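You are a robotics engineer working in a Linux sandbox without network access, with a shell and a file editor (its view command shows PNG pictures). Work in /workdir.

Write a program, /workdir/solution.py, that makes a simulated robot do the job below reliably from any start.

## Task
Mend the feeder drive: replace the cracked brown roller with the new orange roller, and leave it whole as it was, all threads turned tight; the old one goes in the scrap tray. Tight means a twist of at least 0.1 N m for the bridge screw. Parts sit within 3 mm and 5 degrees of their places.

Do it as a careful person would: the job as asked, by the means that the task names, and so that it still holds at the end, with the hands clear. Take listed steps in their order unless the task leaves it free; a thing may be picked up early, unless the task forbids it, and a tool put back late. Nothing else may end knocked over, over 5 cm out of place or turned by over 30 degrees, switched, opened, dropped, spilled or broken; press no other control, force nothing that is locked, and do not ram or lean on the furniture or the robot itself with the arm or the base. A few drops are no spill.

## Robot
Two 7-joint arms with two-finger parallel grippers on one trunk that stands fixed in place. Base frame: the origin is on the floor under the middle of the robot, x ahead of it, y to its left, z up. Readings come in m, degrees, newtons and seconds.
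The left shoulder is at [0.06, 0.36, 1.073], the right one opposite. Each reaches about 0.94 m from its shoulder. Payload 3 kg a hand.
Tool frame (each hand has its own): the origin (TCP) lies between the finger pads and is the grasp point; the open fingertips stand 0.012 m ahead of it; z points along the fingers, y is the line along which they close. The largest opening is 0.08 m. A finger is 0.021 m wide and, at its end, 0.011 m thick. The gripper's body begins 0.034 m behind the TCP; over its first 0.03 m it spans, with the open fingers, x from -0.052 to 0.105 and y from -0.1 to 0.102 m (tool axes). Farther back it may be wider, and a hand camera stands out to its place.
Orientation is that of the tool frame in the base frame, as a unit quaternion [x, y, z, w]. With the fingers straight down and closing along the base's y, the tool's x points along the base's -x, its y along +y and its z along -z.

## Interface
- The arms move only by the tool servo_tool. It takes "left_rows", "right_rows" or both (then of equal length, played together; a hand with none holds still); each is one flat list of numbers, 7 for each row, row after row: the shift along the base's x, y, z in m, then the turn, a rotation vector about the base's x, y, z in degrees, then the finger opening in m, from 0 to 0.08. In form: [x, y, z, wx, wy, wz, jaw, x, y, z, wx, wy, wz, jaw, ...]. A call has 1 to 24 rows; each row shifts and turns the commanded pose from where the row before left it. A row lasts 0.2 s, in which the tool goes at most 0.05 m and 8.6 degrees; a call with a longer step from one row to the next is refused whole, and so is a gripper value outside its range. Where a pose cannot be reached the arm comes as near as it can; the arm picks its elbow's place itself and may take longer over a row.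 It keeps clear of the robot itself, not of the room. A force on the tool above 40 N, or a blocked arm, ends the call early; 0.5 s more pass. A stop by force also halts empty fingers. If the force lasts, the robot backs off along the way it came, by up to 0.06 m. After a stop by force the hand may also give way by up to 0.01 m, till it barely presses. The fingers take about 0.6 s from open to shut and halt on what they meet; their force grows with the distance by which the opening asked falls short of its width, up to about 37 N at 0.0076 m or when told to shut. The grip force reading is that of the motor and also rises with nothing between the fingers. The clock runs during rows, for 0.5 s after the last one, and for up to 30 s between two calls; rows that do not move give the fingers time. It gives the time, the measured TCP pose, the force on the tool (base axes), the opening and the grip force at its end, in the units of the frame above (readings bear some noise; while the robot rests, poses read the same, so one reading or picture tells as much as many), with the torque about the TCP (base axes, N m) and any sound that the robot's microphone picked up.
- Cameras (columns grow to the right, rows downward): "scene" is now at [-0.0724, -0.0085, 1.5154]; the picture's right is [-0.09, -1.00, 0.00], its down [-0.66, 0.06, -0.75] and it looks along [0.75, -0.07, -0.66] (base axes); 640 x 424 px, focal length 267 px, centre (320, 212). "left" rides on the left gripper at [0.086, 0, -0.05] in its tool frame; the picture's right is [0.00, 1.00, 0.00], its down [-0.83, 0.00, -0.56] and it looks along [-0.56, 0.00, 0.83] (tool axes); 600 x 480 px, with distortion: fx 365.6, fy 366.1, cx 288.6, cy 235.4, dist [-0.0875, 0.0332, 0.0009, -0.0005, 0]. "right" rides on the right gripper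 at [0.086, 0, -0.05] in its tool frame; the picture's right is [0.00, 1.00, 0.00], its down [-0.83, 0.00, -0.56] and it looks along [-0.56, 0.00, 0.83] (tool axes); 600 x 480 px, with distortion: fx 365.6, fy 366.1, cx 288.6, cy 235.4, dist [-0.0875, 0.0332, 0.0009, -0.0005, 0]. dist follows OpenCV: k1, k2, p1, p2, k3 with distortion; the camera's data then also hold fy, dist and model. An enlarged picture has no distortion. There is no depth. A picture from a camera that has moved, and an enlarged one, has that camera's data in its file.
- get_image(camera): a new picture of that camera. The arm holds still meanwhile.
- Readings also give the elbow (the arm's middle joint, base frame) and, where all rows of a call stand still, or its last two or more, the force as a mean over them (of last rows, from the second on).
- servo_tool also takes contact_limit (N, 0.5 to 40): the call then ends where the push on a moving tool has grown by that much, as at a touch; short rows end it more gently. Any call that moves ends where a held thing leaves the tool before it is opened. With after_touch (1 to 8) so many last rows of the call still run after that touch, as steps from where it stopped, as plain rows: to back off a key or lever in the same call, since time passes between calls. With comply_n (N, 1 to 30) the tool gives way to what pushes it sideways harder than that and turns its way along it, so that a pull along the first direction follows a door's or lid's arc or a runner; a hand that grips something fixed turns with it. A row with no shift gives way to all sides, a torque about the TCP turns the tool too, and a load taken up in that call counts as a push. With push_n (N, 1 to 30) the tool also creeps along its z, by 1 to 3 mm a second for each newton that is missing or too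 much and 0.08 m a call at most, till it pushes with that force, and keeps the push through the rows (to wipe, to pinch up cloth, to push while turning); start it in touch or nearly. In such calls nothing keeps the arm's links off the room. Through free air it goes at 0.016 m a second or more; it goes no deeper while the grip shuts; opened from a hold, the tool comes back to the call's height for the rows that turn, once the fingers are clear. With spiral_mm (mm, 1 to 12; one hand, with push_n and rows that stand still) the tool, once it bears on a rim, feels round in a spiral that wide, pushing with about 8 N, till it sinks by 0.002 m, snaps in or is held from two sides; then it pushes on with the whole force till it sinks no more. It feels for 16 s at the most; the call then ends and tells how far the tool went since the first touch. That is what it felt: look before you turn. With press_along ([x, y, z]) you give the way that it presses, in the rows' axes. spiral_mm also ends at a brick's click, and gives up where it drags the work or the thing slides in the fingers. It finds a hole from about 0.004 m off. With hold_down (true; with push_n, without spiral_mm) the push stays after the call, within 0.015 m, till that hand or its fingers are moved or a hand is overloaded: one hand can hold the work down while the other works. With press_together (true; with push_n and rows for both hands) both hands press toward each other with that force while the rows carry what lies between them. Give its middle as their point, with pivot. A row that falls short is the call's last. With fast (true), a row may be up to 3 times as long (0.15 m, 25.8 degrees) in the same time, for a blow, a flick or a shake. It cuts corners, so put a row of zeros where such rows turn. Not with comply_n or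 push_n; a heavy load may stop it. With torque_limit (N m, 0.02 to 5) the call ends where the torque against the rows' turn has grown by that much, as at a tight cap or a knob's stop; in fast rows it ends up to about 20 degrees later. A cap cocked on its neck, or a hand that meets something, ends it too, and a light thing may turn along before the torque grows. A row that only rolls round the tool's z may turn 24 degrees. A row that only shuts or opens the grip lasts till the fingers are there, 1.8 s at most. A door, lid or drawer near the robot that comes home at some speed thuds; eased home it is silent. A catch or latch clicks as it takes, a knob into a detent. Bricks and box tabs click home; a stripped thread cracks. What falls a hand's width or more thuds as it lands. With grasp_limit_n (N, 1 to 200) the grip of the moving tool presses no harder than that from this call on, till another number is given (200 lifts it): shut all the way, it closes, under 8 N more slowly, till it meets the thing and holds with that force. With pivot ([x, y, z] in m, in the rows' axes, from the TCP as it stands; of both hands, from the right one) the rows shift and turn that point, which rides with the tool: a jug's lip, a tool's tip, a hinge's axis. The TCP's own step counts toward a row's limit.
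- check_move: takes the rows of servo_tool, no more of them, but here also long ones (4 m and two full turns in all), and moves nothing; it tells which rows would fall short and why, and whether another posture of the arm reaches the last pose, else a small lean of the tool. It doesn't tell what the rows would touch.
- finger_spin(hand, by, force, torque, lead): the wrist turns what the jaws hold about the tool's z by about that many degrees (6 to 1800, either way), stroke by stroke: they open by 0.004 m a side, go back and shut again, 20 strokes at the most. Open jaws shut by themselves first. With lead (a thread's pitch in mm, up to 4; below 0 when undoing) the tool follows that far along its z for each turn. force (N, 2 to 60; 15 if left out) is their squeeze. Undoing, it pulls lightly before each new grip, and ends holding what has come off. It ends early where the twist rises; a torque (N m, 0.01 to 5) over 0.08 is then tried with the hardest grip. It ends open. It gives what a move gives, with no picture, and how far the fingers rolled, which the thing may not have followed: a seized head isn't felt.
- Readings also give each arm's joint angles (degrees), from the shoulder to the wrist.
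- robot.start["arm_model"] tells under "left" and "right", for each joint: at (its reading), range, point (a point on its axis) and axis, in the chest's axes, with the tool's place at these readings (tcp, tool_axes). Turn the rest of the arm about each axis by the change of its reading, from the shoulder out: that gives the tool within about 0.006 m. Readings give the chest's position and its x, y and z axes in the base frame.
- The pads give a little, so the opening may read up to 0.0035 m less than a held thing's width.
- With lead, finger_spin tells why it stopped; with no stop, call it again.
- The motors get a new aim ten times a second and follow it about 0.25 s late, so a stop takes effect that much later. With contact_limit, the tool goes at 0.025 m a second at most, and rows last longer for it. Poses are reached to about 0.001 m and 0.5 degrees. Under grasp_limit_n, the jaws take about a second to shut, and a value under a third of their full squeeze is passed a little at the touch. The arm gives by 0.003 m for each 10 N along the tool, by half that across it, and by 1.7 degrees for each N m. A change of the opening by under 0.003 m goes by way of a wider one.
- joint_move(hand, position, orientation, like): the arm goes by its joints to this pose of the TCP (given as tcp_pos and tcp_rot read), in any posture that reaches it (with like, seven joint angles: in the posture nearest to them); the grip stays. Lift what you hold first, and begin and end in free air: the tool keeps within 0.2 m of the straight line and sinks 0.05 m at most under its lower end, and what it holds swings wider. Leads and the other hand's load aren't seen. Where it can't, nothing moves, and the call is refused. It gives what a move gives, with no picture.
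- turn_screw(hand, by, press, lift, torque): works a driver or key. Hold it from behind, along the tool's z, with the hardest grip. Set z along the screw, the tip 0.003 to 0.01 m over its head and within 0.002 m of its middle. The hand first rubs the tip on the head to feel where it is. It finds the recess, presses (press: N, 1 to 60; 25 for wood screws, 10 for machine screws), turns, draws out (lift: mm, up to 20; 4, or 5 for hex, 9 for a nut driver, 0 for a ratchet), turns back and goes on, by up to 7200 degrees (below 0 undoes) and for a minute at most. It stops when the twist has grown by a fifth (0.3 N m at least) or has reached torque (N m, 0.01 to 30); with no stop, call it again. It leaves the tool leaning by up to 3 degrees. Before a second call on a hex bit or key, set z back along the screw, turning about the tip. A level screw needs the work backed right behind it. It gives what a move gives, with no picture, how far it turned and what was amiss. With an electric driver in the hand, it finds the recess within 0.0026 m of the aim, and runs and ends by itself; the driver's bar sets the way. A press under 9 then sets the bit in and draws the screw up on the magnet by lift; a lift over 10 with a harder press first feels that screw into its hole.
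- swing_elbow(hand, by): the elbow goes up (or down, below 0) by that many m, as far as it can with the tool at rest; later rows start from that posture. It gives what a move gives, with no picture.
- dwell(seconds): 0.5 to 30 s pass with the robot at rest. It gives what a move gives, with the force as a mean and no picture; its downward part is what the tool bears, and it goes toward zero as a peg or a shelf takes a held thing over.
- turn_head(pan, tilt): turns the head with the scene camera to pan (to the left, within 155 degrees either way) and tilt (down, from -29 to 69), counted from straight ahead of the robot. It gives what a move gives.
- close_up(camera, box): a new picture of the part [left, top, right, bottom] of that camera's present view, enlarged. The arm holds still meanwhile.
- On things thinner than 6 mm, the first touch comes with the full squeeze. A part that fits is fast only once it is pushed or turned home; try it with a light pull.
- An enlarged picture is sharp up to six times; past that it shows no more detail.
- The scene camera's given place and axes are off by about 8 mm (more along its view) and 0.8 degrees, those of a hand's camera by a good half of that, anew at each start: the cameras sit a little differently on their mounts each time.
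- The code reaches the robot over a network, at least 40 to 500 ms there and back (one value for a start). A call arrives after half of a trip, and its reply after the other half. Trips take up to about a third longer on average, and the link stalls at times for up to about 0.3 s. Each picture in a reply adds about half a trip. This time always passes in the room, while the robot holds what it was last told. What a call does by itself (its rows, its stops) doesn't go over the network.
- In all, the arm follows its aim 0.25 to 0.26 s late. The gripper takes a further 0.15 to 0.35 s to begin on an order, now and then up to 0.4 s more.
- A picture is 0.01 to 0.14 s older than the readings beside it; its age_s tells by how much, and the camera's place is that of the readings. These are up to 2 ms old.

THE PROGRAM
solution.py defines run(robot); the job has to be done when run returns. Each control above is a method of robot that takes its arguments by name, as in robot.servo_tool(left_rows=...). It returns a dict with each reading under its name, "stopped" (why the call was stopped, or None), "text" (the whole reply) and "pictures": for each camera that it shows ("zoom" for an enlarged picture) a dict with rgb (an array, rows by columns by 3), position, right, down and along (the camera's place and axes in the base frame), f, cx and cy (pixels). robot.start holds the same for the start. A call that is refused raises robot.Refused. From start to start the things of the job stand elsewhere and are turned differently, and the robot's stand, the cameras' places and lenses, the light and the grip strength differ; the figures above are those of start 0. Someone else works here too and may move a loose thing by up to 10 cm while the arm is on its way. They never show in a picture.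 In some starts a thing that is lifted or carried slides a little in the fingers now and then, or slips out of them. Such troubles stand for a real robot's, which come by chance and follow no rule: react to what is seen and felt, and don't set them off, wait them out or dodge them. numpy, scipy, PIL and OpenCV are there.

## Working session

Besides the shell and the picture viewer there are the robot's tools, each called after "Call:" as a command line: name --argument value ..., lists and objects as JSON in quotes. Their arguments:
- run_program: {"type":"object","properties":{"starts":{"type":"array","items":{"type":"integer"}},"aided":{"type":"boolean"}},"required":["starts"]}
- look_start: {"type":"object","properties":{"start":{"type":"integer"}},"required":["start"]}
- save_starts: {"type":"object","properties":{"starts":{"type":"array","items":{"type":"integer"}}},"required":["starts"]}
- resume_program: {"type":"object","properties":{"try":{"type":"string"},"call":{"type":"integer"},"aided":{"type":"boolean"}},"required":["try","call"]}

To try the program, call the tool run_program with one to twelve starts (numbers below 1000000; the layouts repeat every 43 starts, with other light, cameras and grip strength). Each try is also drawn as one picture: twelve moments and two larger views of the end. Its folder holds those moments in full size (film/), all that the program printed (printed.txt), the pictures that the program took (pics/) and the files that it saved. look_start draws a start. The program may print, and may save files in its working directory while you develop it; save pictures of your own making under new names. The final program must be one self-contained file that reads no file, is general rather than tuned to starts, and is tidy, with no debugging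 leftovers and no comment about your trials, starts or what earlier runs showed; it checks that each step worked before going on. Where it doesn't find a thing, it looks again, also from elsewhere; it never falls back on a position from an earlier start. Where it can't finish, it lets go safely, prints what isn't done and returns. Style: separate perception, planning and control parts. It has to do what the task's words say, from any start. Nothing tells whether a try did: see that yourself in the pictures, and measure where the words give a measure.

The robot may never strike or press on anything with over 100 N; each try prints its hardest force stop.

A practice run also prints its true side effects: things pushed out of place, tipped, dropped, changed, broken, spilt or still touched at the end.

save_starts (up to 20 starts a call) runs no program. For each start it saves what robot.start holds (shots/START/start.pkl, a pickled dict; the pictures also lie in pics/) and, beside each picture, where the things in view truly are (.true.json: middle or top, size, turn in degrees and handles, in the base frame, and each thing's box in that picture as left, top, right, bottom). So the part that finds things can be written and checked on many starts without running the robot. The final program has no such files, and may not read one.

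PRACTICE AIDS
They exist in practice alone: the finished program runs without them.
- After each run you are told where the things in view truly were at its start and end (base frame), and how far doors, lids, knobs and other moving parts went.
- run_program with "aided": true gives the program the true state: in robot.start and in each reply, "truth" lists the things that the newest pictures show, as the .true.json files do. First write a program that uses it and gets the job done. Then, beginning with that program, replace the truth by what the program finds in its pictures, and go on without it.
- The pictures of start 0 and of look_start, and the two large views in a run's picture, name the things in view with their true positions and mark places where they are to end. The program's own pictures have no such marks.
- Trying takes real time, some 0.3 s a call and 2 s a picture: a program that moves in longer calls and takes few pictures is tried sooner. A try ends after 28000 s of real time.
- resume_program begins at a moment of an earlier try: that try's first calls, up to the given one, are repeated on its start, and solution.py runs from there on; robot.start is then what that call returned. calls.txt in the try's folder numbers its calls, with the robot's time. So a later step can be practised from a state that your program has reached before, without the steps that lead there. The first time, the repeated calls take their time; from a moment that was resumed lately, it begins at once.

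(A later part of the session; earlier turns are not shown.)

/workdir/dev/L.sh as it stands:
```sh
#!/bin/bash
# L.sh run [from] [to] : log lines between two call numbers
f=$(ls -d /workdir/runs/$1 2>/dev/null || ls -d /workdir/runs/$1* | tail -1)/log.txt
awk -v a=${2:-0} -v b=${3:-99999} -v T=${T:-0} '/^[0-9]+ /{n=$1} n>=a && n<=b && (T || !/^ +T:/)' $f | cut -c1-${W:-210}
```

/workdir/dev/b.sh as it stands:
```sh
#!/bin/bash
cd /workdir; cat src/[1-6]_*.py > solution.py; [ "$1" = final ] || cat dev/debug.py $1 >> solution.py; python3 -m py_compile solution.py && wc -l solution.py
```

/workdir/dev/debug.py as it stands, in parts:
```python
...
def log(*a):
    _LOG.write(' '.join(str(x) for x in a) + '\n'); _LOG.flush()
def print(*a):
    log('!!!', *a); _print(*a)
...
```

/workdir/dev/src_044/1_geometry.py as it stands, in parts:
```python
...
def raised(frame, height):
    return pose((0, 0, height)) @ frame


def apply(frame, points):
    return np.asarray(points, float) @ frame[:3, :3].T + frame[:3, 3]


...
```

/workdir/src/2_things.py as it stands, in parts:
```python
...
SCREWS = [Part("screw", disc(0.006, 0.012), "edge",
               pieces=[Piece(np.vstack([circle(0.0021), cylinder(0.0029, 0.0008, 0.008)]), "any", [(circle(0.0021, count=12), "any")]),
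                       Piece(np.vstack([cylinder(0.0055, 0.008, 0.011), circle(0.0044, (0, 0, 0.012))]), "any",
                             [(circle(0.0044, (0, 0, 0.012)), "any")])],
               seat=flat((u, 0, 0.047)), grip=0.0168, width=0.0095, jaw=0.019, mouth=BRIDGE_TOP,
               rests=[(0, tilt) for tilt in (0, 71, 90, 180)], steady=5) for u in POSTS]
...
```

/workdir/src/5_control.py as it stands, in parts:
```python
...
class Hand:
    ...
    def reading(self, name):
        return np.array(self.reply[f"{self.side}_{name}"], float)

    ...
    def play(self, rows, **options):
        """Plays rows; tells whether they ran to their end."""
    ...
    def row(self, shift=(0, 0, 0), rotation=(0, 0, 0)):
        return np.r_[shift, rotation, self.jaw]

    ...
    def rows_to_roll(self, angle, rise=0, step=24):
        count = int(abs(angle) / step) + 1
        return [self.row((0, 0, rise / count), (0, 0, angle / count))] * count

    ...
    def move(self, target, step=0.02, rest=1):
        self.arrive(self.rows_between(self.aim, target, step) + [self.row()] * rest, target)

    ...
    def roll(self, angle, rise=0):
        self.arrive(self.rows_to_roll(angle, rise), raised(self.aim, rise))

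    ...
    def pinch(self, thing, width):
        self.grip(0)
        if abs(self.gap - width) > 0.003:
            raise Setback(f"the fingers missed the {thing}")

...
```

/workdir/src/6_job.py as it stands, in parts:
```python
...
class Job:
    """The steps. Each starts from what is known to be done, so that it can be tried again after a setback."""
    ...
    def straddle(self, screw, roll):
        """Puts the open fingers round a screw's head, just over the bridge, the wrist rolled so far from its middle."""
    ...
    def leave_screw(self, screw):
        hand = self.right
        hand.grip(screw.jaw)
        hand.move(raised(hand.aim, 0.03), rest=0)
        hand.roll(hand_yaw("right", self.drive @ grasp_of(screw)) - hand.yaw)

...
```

```bash
cd /workdir; python3 - <<'E'
import cv2,glob,numpy as np
ims=[]
for r,n in (('049_start2',51),('049_start8',50),('049_start0',50)):
    f=sorted(glob.glob(f'runs/{r}/pics/*_right.png'))
    print([x.split('/')[-1] for x in f])
ims=[cv2.imread(sorted(glob.glob(f'runs/{r}/pics/*_right.png'))[-1]) for r in ('049_start2','049_start8','049_start0')]
cv2.imwrite('m.png',np.hstack(ims))
E
W=200 dev/L.sh 049_start0 44 52 | grep -v "^      \(search\|fit\)"
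```

```text
['000_right.png', '011_right.png', '013_right.png', '016_right.png', '025_right.png', '036_right.png', '039_right.png', '059_right.png', '061_right.png', '064_right.png', '067_right.png', '076_right.png', '078_right.png', '087_right.png', '089_right.png', '098_right.png', '100_right.png']
['000_right.png', '010_right.png', '012_right.png', '015_right.png', '025_right.png', '036_right.png', '039_right.png', '059_right.png', '061_right.png', '065_right.png', '074_right.png', '078_right.png', '086_right.png', '090_right.png', '099_right.png', '103_right.png']
['000_right.png', '009_right.png', '011_right.png', '014_right.png', '022_right.png', '033_right.png', '036_right.png', '038_right.png', '057_right.png', '059_right.png', '063_right.png']
44 get_image right take_driver.sight_driver
45 r find.leads.travel t98 [ 750.  -352.   940.3] y-0/0.1 F [0.3, 0.1, 0.6] Mz -0.01 g 0.0794 
46 get_image right pick_up.find.leads
47 r pick_up.find.travel t105 [ 902.8 -386.2  998.7] y137/24.9 F [-0.4, 0.5, 0.6] Mz -0.01 g 0.0558 
48 r pick_up.find.travel t108 [ 947.4 -398.7  956.1] y178/31.8 F [1.1, -0.9, 0.3] Mz -0.01 g 0.0558 
49 get_image right pick_up.find.measure
      locate fallen screwdriver (array([ 954.2, -395.2,  756.7]), 'y85/0 q0.55')
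50 r retrieve_driver.pick_up.travel t116 [ 948.6 -393.4  807.2] y175/32.1 F [0.1, 0.2, 0.0] Mz 0.0 g 0.0558 right hand out of reach, approached as far as the arm can: row 11 (row 11: the arm is stretc
51 r retrieve_driver.pick_up.travel t117 [ 947.3 -394.8  799.3] y175/32.1 F [-0.2, -0.1, 0.1] Mz 0.01 g 0.0558 right hand out of reach, approached as far as the arm can: row 2 (row 2: the arm is stret
!!! Trying to driver: the right hand can't get where it should
52 l recover.withdraw.grip t118 [ 452.3  450.  1082.4] y0/0.1 F [-0.1, 0.3, 0.2] Mz 0.01 g 0.08 
```

View /workdir/m.png

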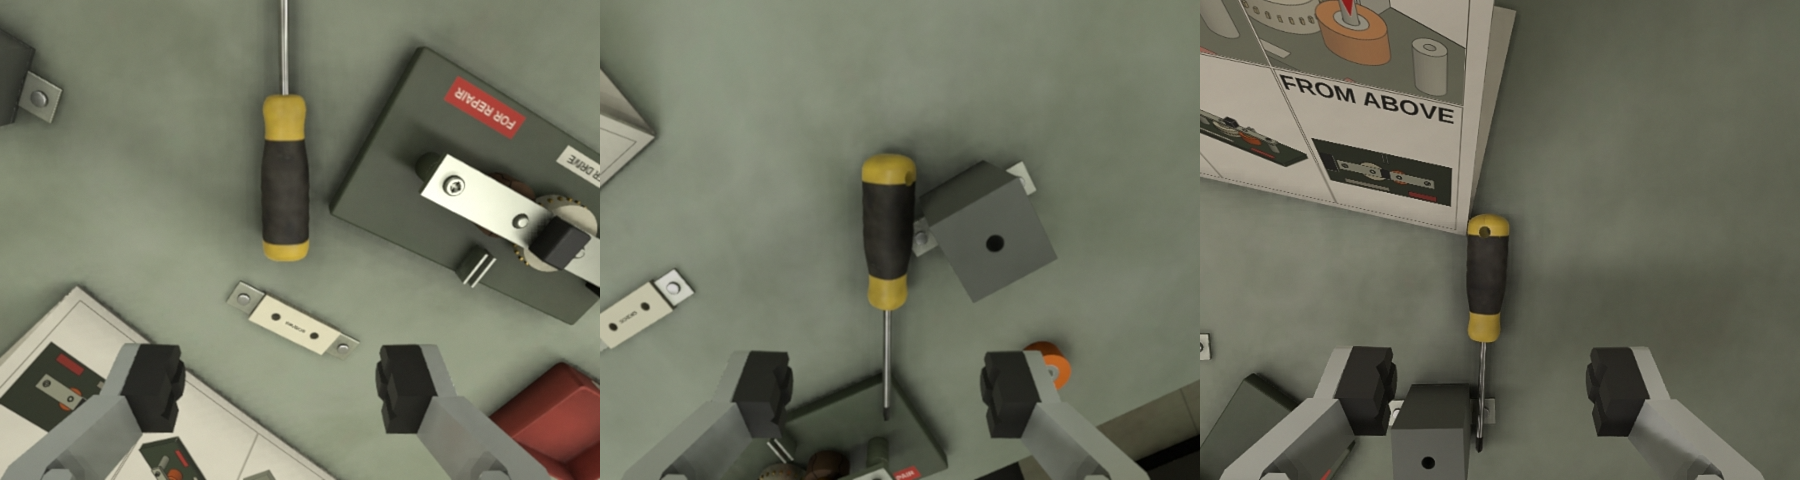

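```bash
cd /workdir; cat dev/G.sh; for s in 0 3; do W=170 dev/L.sh 046_start$s | grep -E "run_in t|tighten t" | awk '{print $1,$3,$8,$9,$10,$11,$12,$13,$14,$15,$16,$17,$18,$19,$20,$21,$22,$23}' | cut -c1-130; echo; done | head -90
```

```text
#!/bin/bash
# G.sh run : the tightening, in short
T=1 W=3000 /workdir/dev/L.sh $1 | python3 -c "
import sys,re
last=None; out=''
for l in sys.stdin:
    l=l.rstrip()
    if l.strip().startswith('T:'):
        s=re.findall(r'screwb \[(\S+), (\S+), (\S+)\] (\S+)/',l)
        if s and last and 'tighten' in last: out+=' ['+' '.join('%s:%s'%(x[2][1:],x[3][:-2]) for x in s)+']'
    else:
        m=re.match(r'(\d+) r (\S+) t\d+ \[ *(\S+) +(\S+) +(\S+) *\] y(\S+)/\S+ F \[(.*)\] Mz (\S+) g (\S+)(.*)',l)
        if m:
            if m.group(2).endswith('tighten'): out+=' y%s z%s M%s%s'%(m.group(6),m.group(5)[1:],m.group(8),'!' if m.group(10).strip() else '')
            elif 'measure_tip.feel' in m.group(2): out+='\n'+m.group(1)+' L'+m.group(5)+':'
            last=m.group(2) if m.group(2).endswith('tighten') else None
        elif l.startswith('!!!'): out+='\n'+l
print(out)"
242 put_in.run_in 803.6] y-60/0.1 F [4.3, -1.5, 0.1] Mz 0.0 g 0.0098      
246 put_in.run_in 803.1] y-36/0.2 F [0.0, 0.1, 0.5] Mz 0.02 g 0.0094 stopped in row 11 (right hand):
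250 put_in.run_in 804.3] y-60/0.2 F [-0.4, 0.0, 0.2] Mz -0.03 g 0.0093      
254 put_in.run_in 805.1] y-60/0.4 F [2.8, 0.2, 1.5] Mz -0.03 g 0.0094      
258 put_in.run_in 805.7] y-60/0.1 F [-0.8, -0.9, 2.2] Mz 0.04 g 0.0092      
262 put_in.run_in 804. ] y-60/0.2 F [-2.9, 0.1, 1.3] Mz -0.03 g 0.0095     
266 put_in.run_in 804.9] y148/0.2 F [-2.5, 0.8, 0.2] Mz 0.01 g 0.0092 stopped in row 3 (right hand):
287 put_in.run_in 805.6] y168/0.4 F [1.3, 1.2, 0.2] Mz 0.12 g 0.0092 stopped in row 3 (right hand):
291 put_in.run_in 806.4] y161/0.4 F [-0.9, 0.3, 0.9] Mz 0.04 g 0.0096 stopped in row 3 (right hand):
295 put_in.run_in 803.9] y171/0.5 F [-0.5, 0.0, 0.2] Mz 0.03 g 0.0088 stopped in row 2 (right hand):
299 put_in.run_in 806.1] y26/0.3 F [0.1, 0.5, 0.7] Mz 0.15 g 0.0091 stopped in row 8 (right hand):
303 put_in.run_in 804.9] y166/0.5 F [-0.9, -0.7, 1.1] Mz 0.12 g 0.0087 stopped in row 3 (right hand):
307 put_in.run_in 805. ] y116/0.5 F [0.2, -0.6, -0.2] Mz 0.12 g 0.009 stopped in row 4 (right
311 put_in.run_in 805. ] y141/0.5 F [-1.5, -0.7, 0.5] Mz -0.01 g 0.0088 stopped in row 4 (right
315 put_in.run_in 805.7] y118/0.7 F [-0.2, 0.4, 0.0] Mz 0.09 g 0.0093 stopped in row 4 (right hand):
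319 put_in.run_in 805. ] y159/1.2 F [-1.0, -0.6, 1.2] Mz 0.06 g 0.0096 stopped in row 3 (right
323 put_in.run_in 804.2] y173/1.2 F [-0.5, -1.7, 0.8] Mz 0.04 g 0.0097 stopped in row 2 (right hand):
327 put_in.run_in 805.2] y123/1.2 F [0.2, 0.1, 0.1] Mz 0.07 g 0.0091 stopped in row 4 (right hand):
331 put_in.run_in 806.3] y163/1.1 F [0.9, 1.5, 0.9] Mz 0.13 g 0.0087 stopped in row 3 (right hand):
335 put_in.run_in 805.4] y164/0.9 F [-1.6, 0.0, 0.6] Mz 0.13 g 0.009 stopped in row 3 (right hand):
339 put_in.run_in 803.8] y164/1.1 F [-1.4, 0.4, 0.9] Mz 0.09 g 0.0089 stopped in row 3 (right hand):
370 put_in.run_in 805.7] y-52/0.2 F [-0.5, 0.5, 2.0] Mz -0.01 g 0.0098      
374 put_in.run_in 804.3] y-51/0.3 F [2.1, -0.8, 0.0] Mz -0.01 g 0.0096      
378 put_in.run_in 804.7] y48/0.3 F [-1.1, 0.2, 0.8] Mz 0.02 g 0.0092 stopped in row 7 (right hand):
382 put_in.run_in 804. ] y78/0.6 F [0.3, 1.1, 0.3] Mz -0.01 g 0.0098 stopped in row 7 (right
386 put_in.run_in 806.3] y-52/0.9 F [0.1, -0.3, 3.2] Mz 0.0 g 0.0094      
390 put_in.run_in 804.2] y-52/0.6 F [-0.5, -1.5, 0.2] Mz -0.01 g 0.0098      
394 put_in.run_in 802.9] y-35/0.6 F [1.6, -0.8, -0.2] Mz 0.07 g 0.0094 stopped in row 11 (right hand):
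398 put_in.run_in 805.3] y91/0.7 F [1.3, 2.7, -0.5] Mz 0.14 g 0.0092 stopped in row 6 (right hand):
402 put_in.run_in 805.4] y186/0.7 F [0.2, -2.0, 0.0] Mz 0.14 g 0.009 stopped in row 2 (right hand):
423 put_in.run_in 805.2] y178/0.2 F [0.2, -1.7, 0.3] Mz 0.08 g 0.0087 stopped in row 3 (right hand):
427 put_in.run_in 804.9] y176/0.5 F [-3.5, -2.4, 0.7] Mz 0.09 g 0.0088 stopped in row 3 (right hand):
431 put_in.run_in 806.5] y176/0.9 F [-6.6, -3.4, 2.2] Mz 0.1 g 0.0087 stopped in row 3 (right hand):
435 put_in.run_in 805.2] y181/0.5 F [-0.2, 0.3, 0.6] Mz 0.12 g 0.0091 stopped in row 2 (right hand):
439 put_in.run_in 804.8] y181/0.6 F [-1.4, -2.7, 0.8] Mz 0.17 g 0.009 stopped in row 2 (right hand):
443 put_in.run_in 805.1] y180/0.5 F [-0.3, 0.3, 1.3] Mz 0.15 g 0.0094 stopped in row 2 (right hand):
447 put_in.run_in 805.7] y180/0.7 F [-1.5, -3.9, 1.4] Mz 0.15 g 0.009 stopped in row 2 (right hand):
451 put_in.run_in 805.5] y181/0.7 F [-0.2, -1.7, 1.4] Mz 0.13 g 0.0092 stopped in row 2 (right hand):
455 put_in.run_in 805.4] y177/0.9 F [-3.5, 1.1, 2.0] Mz 0.12 g 0.0091 stopped in row 3 (right hand):
459 put_in.run_in 806.4] y176/1.1 F [-0.7, -0.2, 0.0] Mz 0.1 g 0.0086 stopped in row 3 (right hand):
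463 put_in.run_in 805. ] y180/1.2 F [-1.9, -4.6, 1.0] Mz 0.16 g 0.0092 stopped in row 2 (right
467 put_in.run_in 805.4] y179/1.3 F [-0.3, -0.1, 0.9] Mz 0.17 g 0.0095 stopped in row 3 (right hand):
471 put_in.run_in 805. ] y175/1.4 F [-2.2, -1.6, 1.1] Mz 0.09 g 0.0087 stopped in row 3 (right
475 put_in.run_in 805.2] y174/1.4 F [-2.0, -2.2, 1.1] Mz 0.13 g 0.009 stopped in row 3 (right hand):
===== tighten                
499 tighten_screws.tighten 974.4] y130/0.9 F [0.3, -0.8, 8.1] Mz 0.04 g 0.0287      
500 tighten_screws.tighten 973.1] y53/0.9 F [-0.4, -0.1, 0.2] Mz 0.0 g 0.0287 stopped in row 12 (right hand):
501 tighten_screws.tighten 973.3] y48/0.9 F [-1.0, -0.1, 8.8] Mz 0.25 g 0.0287      
502 tighten_screws.tighten 973.3] y42/0.7 F [-0.8, -0.4, 10.4] Mz 0.35 g 0.0287      
503 tighten_screws.tighten 973.3] y44/0.8 F [0.2, 0.0, 9.4] Mz 0.02 g 0.0287      
514 tighten_screws.tighten 974.2] y130/1.3 F [-0.7, -0.9, 11.7] Mz -0.02 g 0.0289      
515 tighten_screws.tighten 974.2] y116/1.2 F [-0.9, 0.2, 0.4] Mz 0.03 g 0.0289 stopped in row 4 (right hand):
516 tighten_screws.tighten 974.2] y110/1.3 F [-1.4, -0.7, 8.0] Mz 0.04 g 0.0289      
517 tighten_screws.tighten 973.1] y105/1.1 F [-0.8, -0.6, 10.5] Mz 0.31 g 0.0289      
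518 tighten_screws.tighten 973.1] y106/1.2 F [-1.7, -0.8, 9.9] Mz 0.01 g 0.0289      

269 put_in.run_in ] y-38/0.4 F [-1.9, 2.1, 1.8] Mz 0.0 g 0.01      
273 put_in.run_in y-37/0.2 F [-0.8, 4.3, 0.9] Mz 0.0 g 0.0095       
277 put_in.run_in y-37/0.3 F [3.0, 0.4, 1.5] Mz -0.01 g 0.0095       
281 put_in.run_in y-38/0.2 F [-4.5, 0.7, 6.0] Mz -0.03 g 0.0099       
285 put_in.run_in y-37/0.1 F [0.0, -0.1, 4.8] Mz 0.02 g 0.0095       
289 put_in.run_in y-37/0.4 F [-0.5, -0.8, 4.0] Mz -0.03 g 0.0095       
293 put_in.run_in y183/0.1 F [2.4, 0.8, 0.8] Mz 0.06 g 0.0094 stopped in row 3 (right hand): the
325 put_in.run_in y-26/0.3 F [-5.6, -1.6, 2.9] Mz -0.01 g 0.0094       
329 put_in.run_in y-26/0.6 F [-6.5, -3.0, 2.8] Mz -0.01 g 0.0097       
333 put_in.run_in ] y-26/0.1 F [-3.9, -2.6, 2.2] Mz -0.03 g 0.01      
352 put_in.run_in y-27/0.6 F [2.3, 0.0, 2.5] Mz 0.02 g 0.0097       
356 put_in.run_in y-27/0.4 F [1.7, 0.0, 3.2] Mz 0.0 g 0.0099       
360 put_in.run_in y-24/0.5 F [-0.6, 0.1, 0.5] Mz -0.03 g 0.0094 stopped in row 11 (right hand): the
364 put_in.run_in y203/0.3 F [-2.2, -0.1, 0.5] Mz 0.06 g 0.0087 stopped in row 2 (right hand): the
368 put_in.run_in y165/0.4 F [1.7, 0.9, -0.7] Mz 0.05 g 0.0088 stopped in row 3 (right hand): the
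372 put_in.run_in y203/0.5 F [-0.3, -2.1, 0.9] Mz 0.11 g 0.0091 stopped in row 2 (right hand): the
376 put_in.run_in y199/0.5 F [-0.3, -3.1, -0.7] Mz 0.18 g 0.009 stopped in row 3 (right hand): the
380 put_in.run_in y199/0.8 F [-1.6, 1.4, 1.2] Mz 0.11 g 0.0093 stopped in row 3 (right hand): the
384 put_in.run_in y160/0.9 F [-1.7, 0.6, 1.0] Mz 0.09 g 0.0092 stopped in row 4 (right hand): the
388 put_in.run_in y200/0.9 F [-0.1, 0.1, 1.3] Mz 0.11 g 0.0092 stopped in row 3 (right hand): the
392 put_in.run_in y199/0.9 F [-2.2, -0.6, 1.4] Mz 0.12 g 0.0095 stopped in row 3 (right hand): the
396 put_in.run_in y18/0.9 F [0.4, 1.5, 0.5] Mz 0.05 g 0.0095 stopped in row 11 (right hand): the
400 put_in.run_in y148/1.2 F [-1.5, 1.5, 0.8] Mz 0.07 g 0.0094 stopped in row 5 (right hand): the
===== tighten                
425 tighten_screws.tighten y130/0.2 F [-1.2, -0.7, 10.0] Mz 0.01 g 0.0291       
426 tighten_screws.tighten y101/0.3 F [0.7, 0.4, 0.5] Mz -0.03 g 0.0291 stopped in row 6 (right hand): the
427 tighten_screws.tighten y95/0.3 F [-0.8, -1.7, 9.4] Mz 0.21 g 0.0291       
428 tighten_screws.tighten y89/0.3 F [-1.5, -0.1, 8.4] Mz 0.25 g 0.0291       
429 tighten_screws.tighten y84/0.4 F [-0.1, -0.8, 9.1] Mz 0.39 g 0.0291       
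430 tighten_screws.tighten y86/0.5 F [-0.5, 0.0, 8.3] Mz -0.05 g 0.0291       
441 tighten_screws.tighten y130/1.4 F [-0.8, -1.3, 10.3] Mz 0.01 g 0.0291       
442 tighten_screws.tighten y45/1.6 F [0.8, -1.1, 0.5] Mz -0.01 g 0.0291 stopped in row 13 (right hand): the
443 tighten_screws.tighten y39/1.7 F [0.0, -1.0, 9.1] Mz 0.1 g 0.0291       
444 tighten_screws.tighten y33/1.8 F [-1.3, -2.1, 9.8] Mz 0.31 g 0.0291       
```

```bash
cd /workdir; for s in 0 2 3 4; do dev/G.sh 046_start$s | grep -v "^!!!" | grep M0 | cut -c1-900; done; grep -h "right_grasp_force\|grasp" runs/046_start0/printed.txt | head -3; ls runs | tr '\n' ' ' | cut -c1-1500
```

```text
492 L919.8: y130 z74.4 M0.04 [89:-61 89:-33] y53 z73.1 M0.0! [89:-61 89:-41] y48 z73.3 M0.25 [89:-61 89:-42] y42 z73.3 M0.35 [89:-61 89:-48] y44 z73.3 M0.02 [89:-61 89:-48]
507 L918.8: y130 z74.2 M-0.02 [89:-61 89:-48] y116 z74.2 M0.03! [89:-70 89:-48] y110 z74.2 M0.04 [89:-70 89:-48] y105 z73.1 M0.31 [89:-75 89:-48] y106 z73.1 M0.01 [89:-75 89:-48]
374 L919.2: y130 z72.7 M-0.03 [89:-100 89:-69] y92 z71.7 M0.0! [89:-100 89:-90] y86 z71.7 M0.18 [89:-100 89:-93] y81 z71.9 M0.28 [89:-100 89:-98] y83 z71.8 M0.0 [89:-100 89:-98]
390 L919.1: y130 z72.5 M-0.02 [89:-100 89:-98] y75 z72.2 M-0.01! [89:-111 89:-98] y68 z71.9 M0.03 [89:-111 89:-98] y63 z71.8 M0.29 [89:-116 89:-98] y65 z73.6 M-0.01 [89:-116 89:-98]
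417 L919.: y130 z72.4 M0.01 [89:-40 89:20] y101 z71.4 M-0.03! [89:-40 89:8] y95 z71.4 M0.21 [89:-40 89:7] y89 z71.7 M0.25 [89:-40 89:1] y84 z71.7 M0.39 [89:-40 89:-5] y86 z71.7 M-0.05 [89:-40 89:-5]
434 L918.8: y130 z72.6 M0.01 [89:-40 89:-5] y45 z71.5 M-0.01! [89:-49 89:-5] y39 z71.1 M0.1 [89:-49 89:-5] y33 z71.1 M0.31 [89:-55 89:-5] y36 z71.1 M0.04 [89:-55 89:-5]
387 L919.2: y130 z75.3 M0.02 [89:154 89:-99] y76 z72.7 M0.01! [89:154 89:-107] y71 z72.7 M0.21 [89:154 89:-108] y65 z73. M0.19 [89:154 89:-114] y59 z73. M0.45 [89:154 89:-119] y61 z72.9 M0.01 [89:154 89:-119]
403 L919.4: y130 z72.3 M0.0 [89:154 89:-119] y59 z71.9 M0.01! [89:145 89:-119] y54 z72.4 M0.06 [89:145 89:-119] y48 z72.4 M0.28 [89:140 89:-119] y51 z73.2 M0.01 [89:140 89:-119]
002_start2 003_start2 004_start2 005_start5 006_start5 007_start5 008_start5 009_start5 010_start5 011_start5 012_start5 013_start5 014_start5 015_start19 015_start5 015_start7 016_start5 017_start5 018_start5 019_start5 020_start5 021_start5 022_start5 023_start5 024_start5 025_start5 026_start5 027_start5 028_start5 029_start0 029_start1 029_start2 029_start3 029_start4 029_start5 029_start6 029_start7 029_start8 029_start9 030_start8 031_start5 032_start5 033_start5 034_start5 035_start5 036_start5 037_start0 037_start17 037_start2 037_start8 038_start0 038_start1 038_start2 038_start3 038_start4 038_start6 038_start7 038_start9 039_start10 039_start11 039_start12 039_start13 039_start14 039_start15 039_start16 039_start17 039_start18 039_start19 039_start8 040_start0 040_start1 040_start11 040_start2 040_start3 040_start4 040_start5 040_start6 040_start7 040_start9 041_start0 041_start1 041_start10 041_start13 041_start16 041_start8 042_start12 042_start2 042_start3 042_start5 043_start0 043_start1 043_start10 044_start0 044_start1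 044_start10 045_start0 046_start0 046_start2 046_start3 046_start4 047_start0 047_start1 047_start2 047_start4 048_start4 049_start0 049_start2 049_start4 049_start8 
```

```bash
cd /workdir; cat > /tmp/e.py <<'E'
def syaw(h, screw, job):
    p = apply(job.drive @ screw.seat, (0,0,0))
    c = [t for t in h.reply.get('truth') or [] if t['name']=='bridge screw' and norm(np.array(t['centre'][:2])-p[:2])<0.02]
    return c[0]['yaw'] if c else None
def test(job, screw):
    h = job.right
    job.straddle(screw, 0)
    h.move(raised(h.aim, 0.0003), rest=0)
    start = h.aim
    y0 = syaw(h, screw, job)
    h.pinch(screw.name, screw.width)
    out = 'F%.0f y0 %s | undo:' % (h.reading('grasp_force'), y0)
    for k in range(7):
        h.play(h.rows_to_roll(3) + [h.row()]*3)
        out += ' %.2f(%s)' % (h.reading('moment')[2], None if y0 is None else int(syaw(h, screw, job) - y0))
    h.roll(20)
    out += ' | back:'
    h.roll(-20)
    for k in range(12):
        h.play(h.rows_to_roll(-5) + [h.row()]*3)
        out += ' %.2f(%s)' % (h.reading('moment')[2], None if y0 is None else int(syaw(h, screw, job) - y0))
    job.leave_screw(screw)
    log('@@', out)
_steps = Job.steps
Job.steps = lambda self: _steps(self)[:2] + [('t', lambda: test(self, SCREWS[0])), ('t', lambda: test(self, SCREWS[1]))]
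E
dev/b.sh /tmp/e.py
```

```text
1770 solution.py
```

Call:
run_program --starts '[2,4,5,7,45,47]' --aided true

```text
start 2: the program ran to its end; ended at 163 s after 102 calls; force stops 0; side effects: none; picture: runs/050_start2/film.png
truly, at the start (base frame, m): feeder drive base middle [0.716, 0.037, 0.767], turned -83.0 degrees; tape sprocket middle [0.713, 0.059, 0.772], turned -83.0 degrees; new orange roller middle [0.629, -0.269, 0.749], turned 97.0 degrees; brass spacer middle [0.719, 0.014, 0.781], turned -83.0 degrees; steel bridge middle [0.716, 0.037, 0.797], turned -83.0 degrees; bridge screw middle [0.707, 0.106, 0.789], turned -83.0 degrees; bridge screw middle [0.725, -0.033, 0.789], turned -83.0 degrees; cracked brown roller middle [0.719, 0.014, 0.768], turned -83.0 degrees; scrap top [0.8, 0.25, 0.744], turned -90.0 degrees; cross screwdriver middle [0.782, -0.306, 0.846], turned -107.0 degrees; scrap tray middle [0.8, 0.25, 0.755], turned -90.0 degrees
truly, at the end (base frame, m): feeder drive base middle [0.677, 0.026, 0.767], turned -83.0 degrees; tape sprocket middle [0.674, 0.048, 0.772], turned -83.0 degrees; new orange roller middle [0.629, -0.269, 0.749], turned 97.0 degrees; brass spacer middle [0.68, 0.004, 0.781], turned -83.0 degrees; steel bridge middle [0.677, 0.026, 0.797], turned -83.0 degrees; bridge screw middle [0.669, 0.095, 0.789], turned -105.0 degrees; bridge screw middle [0.685, -0.044, 0.789], turned -109.0 degrees; cracked brown roller middle [0.68, 0.004, 0.768], turned -83.0 degrees; scrap top [0.8, 0.25, 0.744], turned -90.0 degrees; cross screwdriver middle [0.782, -0.306, 0.846], turned -107.0 degrees
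The feeder drive is mended.

start 4: the program ran to its end; ended at 165 s after 89 calls; force stops 0; side effects: none; picture: runs/050_start4/film.png
truly, at the start (base frame, m): feeder drive base middle [0.665, -0.046, 0.767], turned -86.0 degrees; tape sprocket middle [0.664, -0.024, 0.772], turned -86.0 degrees; new orange roller middle [0.674, -0.397, 0.749], turned 113.0 degrees; steel bridge middle [0.665, -0.046, 0.797], turned -86.0 degrees; bridge screw middle [0.66, 0.024, 0.789], turned -86.0 degrees; bridge screw middle [0.671, -0.116, 0.789], turned -86.0 degrees; cracked brown roller middle [0.667, -0.069, 0.768], turned -86.0 degrees; scrap top [0.8, 0.15, 0.744], turned -90.0 degrees; cross screwdriver middle [0.782, -0.406, 0.846], turned -107.0 degrees; scrap tray middle [0.8, 0.15, 0.755], turned -90.0 degrees; leaflet middle [0.977, -0.227, 0.873], turned -91.0 degrees
truly, at the end (base frame, m): feeder drive base middle [0.665, -0.046, 0.767], turned -86.0 degrees; tape sprocket middle [0.664, -0.024, 0.772], turned -86.0 degrees; new orange roller middle [0.674, -0.397, 0.749], turned 113.0 degrees; brass spacer middle [0.667, -0.068, 0.781], turned -86.0 degrees; steel bridge middle [0.665, -0.046, 0.797], turned -86.0 degrees; bridge screw middle [0.661, 0.024, 0.789], turned -108.0 degrees; bridge screw middle [0.67, -0.116, 0.789], turned -113.0 degrees; cracked brown roller middle [0.667, -0.068, 0.768], turned -86.0 degrees; scrap top [0.8, 0.15, 0.744], turned -90.0 degrees; cross screwdriver middle [0.782, -0.406, 0.846], turned -107.0 degrees
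The feeder drive is mended.

start 5: the program ran to its end; ended at 149 s after 91 calls; force stops 0; side effects: none; picture: runs/050_start5/film.png
truly, at the start (base frame, m): feeder drive base middle [0.647, 0.029, 0.767], turned -78.0 degrees; tape sprocket middle [0.642, 0.051, 0.772], turned -78.0 degrees; new orange roller middle [0.718, -0.181, 0.749], turned -25.0 degrees; brass spacer middle [0.651, 0.007, 0.781], turned -78.0 degrees; steel bridge middle [0.647, 0.029, 0.797], turned -78.0 degrees; bridge screw middle [0.632, 0.097, 0.789], turned -78.0 degrees; bridge screw middle [0.661, -0.04, 0.789], turned -78.0 degrees; cracked brown roller middle [0.651, 0.007, 0.768], turned -78.0 degrees; scrap top [0.8, 0.25, 0.744], turned -90.0 degrees; scrap tray middle [0.8, 0.25, 0.755], turned -90.0 degrees; cross screwdriver middle [0.782, -0.306, 0.846], turned -107.0 degrees
truly, at the end (base frame, m): feeder drive base middle [0.646, 0.029, 0.767], turned -78.0 degrees; tape sprocket middle [0.641, 0.051, 0.772], turned -78.0 degrees; new orange roller middle [0.718, -0.181, 0.749], turned -25.0 degrees; steel bridge middle [0.646, 0.029, 0.797], turned -78.0 degrees; bridge screw middle [0.631, 0.097, 0.789], turned -98.0 degrees; bridge screw middle [0.661, -0.04, 0.789], turned -99.0 degrees; cracked brown roller middle [0.651, 0.007, 0.768], turned -78.0 degrees; scrap top [0.8, 0.25, 0.744], turned -90.0 degrees; cross screwdriver middle [0.782, -0.306, 0.846], turned -107.0 degrees
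The feeder drive is mended.

start 7: the program ran to its end; ended at 171 s after 90 calls; force stops 0; side effects: none; picture: runs/050_start7/film.png
truly, at the start (base frame, m): feeder drive base middle [0.677, -0.026, 0.767], turned -68.0 degrees; tape sprocket middle [0.668, -0.005, 0.772], turned -68.0 degrees; new orange roller middle [0.685, -0.271, 0.749], turned -131.0 degrees; brass spacer middle [0.685, -0.047, 0.781], turned -68.0 degrees; steel bridge middle [0.677, -0.026, 0.797], turned -68.0 degrees; bridge screw middle [0.651, 0.039, 0.789], turned -68.0 degrees; bridge screw middle [0.703, -0.091, 0.789], turned -68.0 degrees; cracked brown roller middle [0.685, -0.047, 0.768], turned -68.0 degrees; scrap top [0.8, 0.25, 0.744], turned -90.0 degrees; cross screwdriver middle [0.782, -0.306, 0.846], turned -107.0 degrees; scrap tray middle [0.8, 0.25, 0.755], turned -90.0 degrees
truly, at the end (base frame, m): feeder drive base middle [0.677, -0.026, 0.767], turned -68.0 degrees; tape sprocket middle [0.669, -0.005, 0.772], turned -68.0 degrees; new orange roller middle [0.685, -0.271, 0.749], turned -131.0 degrees; brass spacer middle [0.685, -0.047, 0.781], turned -68.0 degrees; steel bridge middle [0.677, -0.026, 0.797], turned -68.0 degrees; bridge screw middle [0.651, 0.039, 0.789], turned -82.0 degrees; bridge screw middle [0.703, -0.091, 0.789], turned -81.0 degrees; cracked brown roller middle [0.685, -0.047, 0.768], turned -68.0 degrees; scrap top [0.8, 0.25, 0.744], turned -90.0 degrees; cross screwdriver middle [0.782, -0.306, 0.846], turned -107.0 degrees
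The feeder drive is mended.

start 45: the program ran to its end; ended at 185 s after 102 calls; force stops 0; side effects: none; picture: runs/050_start45/film.png
truly, at the start (base frame, m): feeder drive base middle [0.716, 0.037, 0.767], turned -83.0 degrees; tape sprocket middle [0.713, 0.059, 0.772], turned -83.0 degrees; new orange roller middle [0.629, -0.269, 0.749], turned 97.0 degrees; brass spacer middle [0.719, 0.014, 0.781], turned -83.0 degrees; steel bridge middle [0.716, 0.037, 0.797], turned -83.0 degrees; bridge screw middle [0.707, 0.106, 0.789], turned -83.0 degrees; bridge screw middle [0.725, -0.033, 0.789], turned -83.0 degrees; cracked brown roller middle [0.719, 0.014, 0.768], turned -83.0 degrees; scrap top [0.8, 0.25, 0.744], turned -90.0 degrees; cross screwdriver middle [0.782, -0.306, 0.846], turned -107.0 degrees; scrap tray middle [0.8, 0.25, 0.755], turned -90.0 degrees
truly, at the end (base frame, m): feeder drive base middle [0.675, 0.025, 0.767], turned -83.0 degrees; tape sprocket middle [0.672, 0.047, 0.772], turned -83.0 degrees; new orange roller middle [0.629, -0.269, 0.749], turned 97.0 degrees; steel bridge middle [0.675, 0.025, 0.797], turned -83.0 degrees; bridge screw middle [0.666, 0.095, 0.789], turned -103.0 degrees; bridge screw middle [0.683, -0.044, 0.789], turned -107.0 degrees; cracked brown roller middle [0.677, 0.003, 0.768], turned -83.0 degrees; scrap top [0.8, 0.25, 0.744], turned -90.0 degrees; cross screwdriver middle [0.782, -0.306, 0.846], turned -107.0 degrees
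The feeder drive is mended.

start 47: the program ran to its end; ended at 158 s after 89 calls; force stops 0; side effects: none; picture: runs/050_start47/film.png
truly, at the start (base frame, m): feeder drive base middle [0.665, -0.046, 0.767], turned -86.0 degrees; tape sprocket middle [0.664, -0.023, 0.772], turned -86.0 degrees; new orange roller middle [0.674, -0.397, 0.749], turned 113.0 degrees; brass spacer middle [0.667, -0.068, 0.781], turned -86.0 degrees; steel bridge middle [0.665, -0.046, 0.797], turned -86.0 degrees; bridge screw middle [0.66, 0.024, 0.789], turned -86.0 degrees; bridge screw middle [0.671, -0.116, 0.789], turned -86.0 degrees; cracked brown roller middle [0.667, -0.068, 0.768], turned -86.0 degrees; scrap top [0.8, 0.15, 0.744], turned -90.0 degrees; cross screwdriver middle [0.782, -0.405, 0.846], turned -107.0 degrees; scrap tray middle [0.8, 0.15, 0.755], turned -90.0 degrees
truly, at the end (base frame, m): feeder drive base middle [0.665, -0.046, 0.767], turned -86.0 degrees; tape sprocket middle [0.664, -0.023, 0.772], turned -86.0 degrees; new orange roller middle [0.674, -0.397, 0.749], turned 113.0 degrees; brass spacer middle [0.667, -0.068, 0.781], turned -86.0 degrees; steel bridge middle [0.665, -0.046, 0.797], turned -86.0 degrees; bridge screw middle [0.661, 0.024, 0.789], turned -96.0 degrees; bridge screw middle [0.67, -0.116, 0.789], turned -96.0 degrees; cracked brown roller middle [0.667, -0.068, 0.768], turned -86.0 degrees; scrap top [0.8, 0.15, 0.744], turned -90.0 degrees; cross screwdriver middle [0.782, -0.405, 0.846], turned -107.0 degrees
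The feeder drive is mended.
```

```bash
cd /workdir; grep -h "@@" runs/050_start*/log.txt | sed 's/0\.\([0-9][0-9]\)/.\1/g'
```

```text
@@ F44 y0 -83.0 | undo: .00(3) -.01(7) .01(10) -.02(13) -.04(17) .01(20) .00(23) | back: -.03(19) -.04(14) -.02(9) -.03(5) .00(0) -.07(-5) .05(-9) .00(-14) .05(-18) .06(-21) .06(-24) .10(-26)
@@ F43 y0 -83.0 | undo: .04(3) .02(6) .02(9) -.02(12) -.02(15) -.01(18) -.03(21) | back: .00(17) .00(12) -.01(7) .02(2) -.01(-3) -.01(-7) -.03(-9) .01(-9) .03(-11) .00(-16) .03(-19) .06(-22)
@@ F43 y0 -86.0 | undo: .01(3) .00(6) .01(9) .00(13) -.01(16) -.01(19) .00(22) | back: .01(17) .03(13) -.01(8) .01(3) -.04(-2) .03(-7) .06(-12) .05(-17) .09(-20) .07(-23) .04(-25) .08(-27)
@@ F43 y0 -86.0 | undo: .00(3) .05(6) .00(9) -.03(12) -.01(15) -.02(19) -.01(21) | back: -.02(17) -.01(12) .00(7) -.05(2) .03(-2) -.03(-6) -.01(-6) .03(-7) .06(-11) -.06(-15) .06(-19) .07(-22)
@@ F41 y0 -83.0 | undo: -.02(3) -.01(7) -.03(10) -.01(14) -.02(17) -.04(20) .01(24) | back: -.04(20) .01(15) .05(10) -.05(6) .04(1) -.01(-4) .01(-9) .06(-13) -.01(-16) .06(-20) .11(-22) .05(-24)
@@ F40 y0 -83.0 | undo: .01(3) .00(6) -.02(9) -.02(12) -.02(15) -.06(18) -.01(21) | back: .00(16) .02(11) .00(7) .02(3) .06(0) .00(-1) .00(-1) .02(-6) .06(-10) .00(-14) .07(-17) .11(-20)
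@@ F22 y0 -86.0 | undo: -.05(3) .00(6) -.05(9) -.04(12) .00(15) -.06(19) .00(22) | back: -.06(18) -.02(13) .01(9) -.01(4) -.02(0) .00(-3) .01(-6) .04(-8) .06(-10) .04(-10) .03(-10) .00(-10)
@@ F21 y0 -86.0 | undo: -.01(2) .02(6) -.03(9) -.08(12) .00(15) -.02(18) -.02(21) | back: .00(17) .01(12) .00(8) .00(5) -.02(5) -.01(4) -.01(0) .01(-3) .05(-6) .06(-9) .06(-10) -.01(-10)
@@ F40 y0 -78.0 | undo: .00(3) .01(6) .01(9) .00(13) .02(15) .03(19) -.06(22) | back: -.03(17) .02(12) -.04(7) .02(2) -.03(-3) .06(-8) .08(-11) .02(-15) .01(-18) .10(-20) .03(-21) .06(-21)
@@ F39 y0 -78.0 | undo: -.01(4) .02(7) -.02(10) .01(13) -.04(16) .01(19) .02(22) | back: .01(19) .02(14) -.01(10) -.04(5) -.03(5) .03(1) .03(-3) .03(-8) .06(-12) .05(-15) .02(-18) .09(-20)
@@ F26 y0 -68.0 | undo: .04(0) .04(0) -.02(-1) .03(-1) -.01(0) .00(3) .00(6) | back: .03(2) -.01(-3) .01(-7) .00(-9) .01(-12) .03(-13) .05(-13) .04(-13) .00(-14) -.05(-13) -.01(-13) -.03(-13)
@@ F25 y0 -68.0 | undo: .01(0) .01(2) -.03(5) -.02(8) -.01(11) -.01(14) -.02(17) | back: -.01(12) -.03(7) .00(3) .02(-2) .06(-6) .02(-9) .05(-11) .06(-14) .04(-14) .03(-14) -.01(-14) -.06(-14)
```

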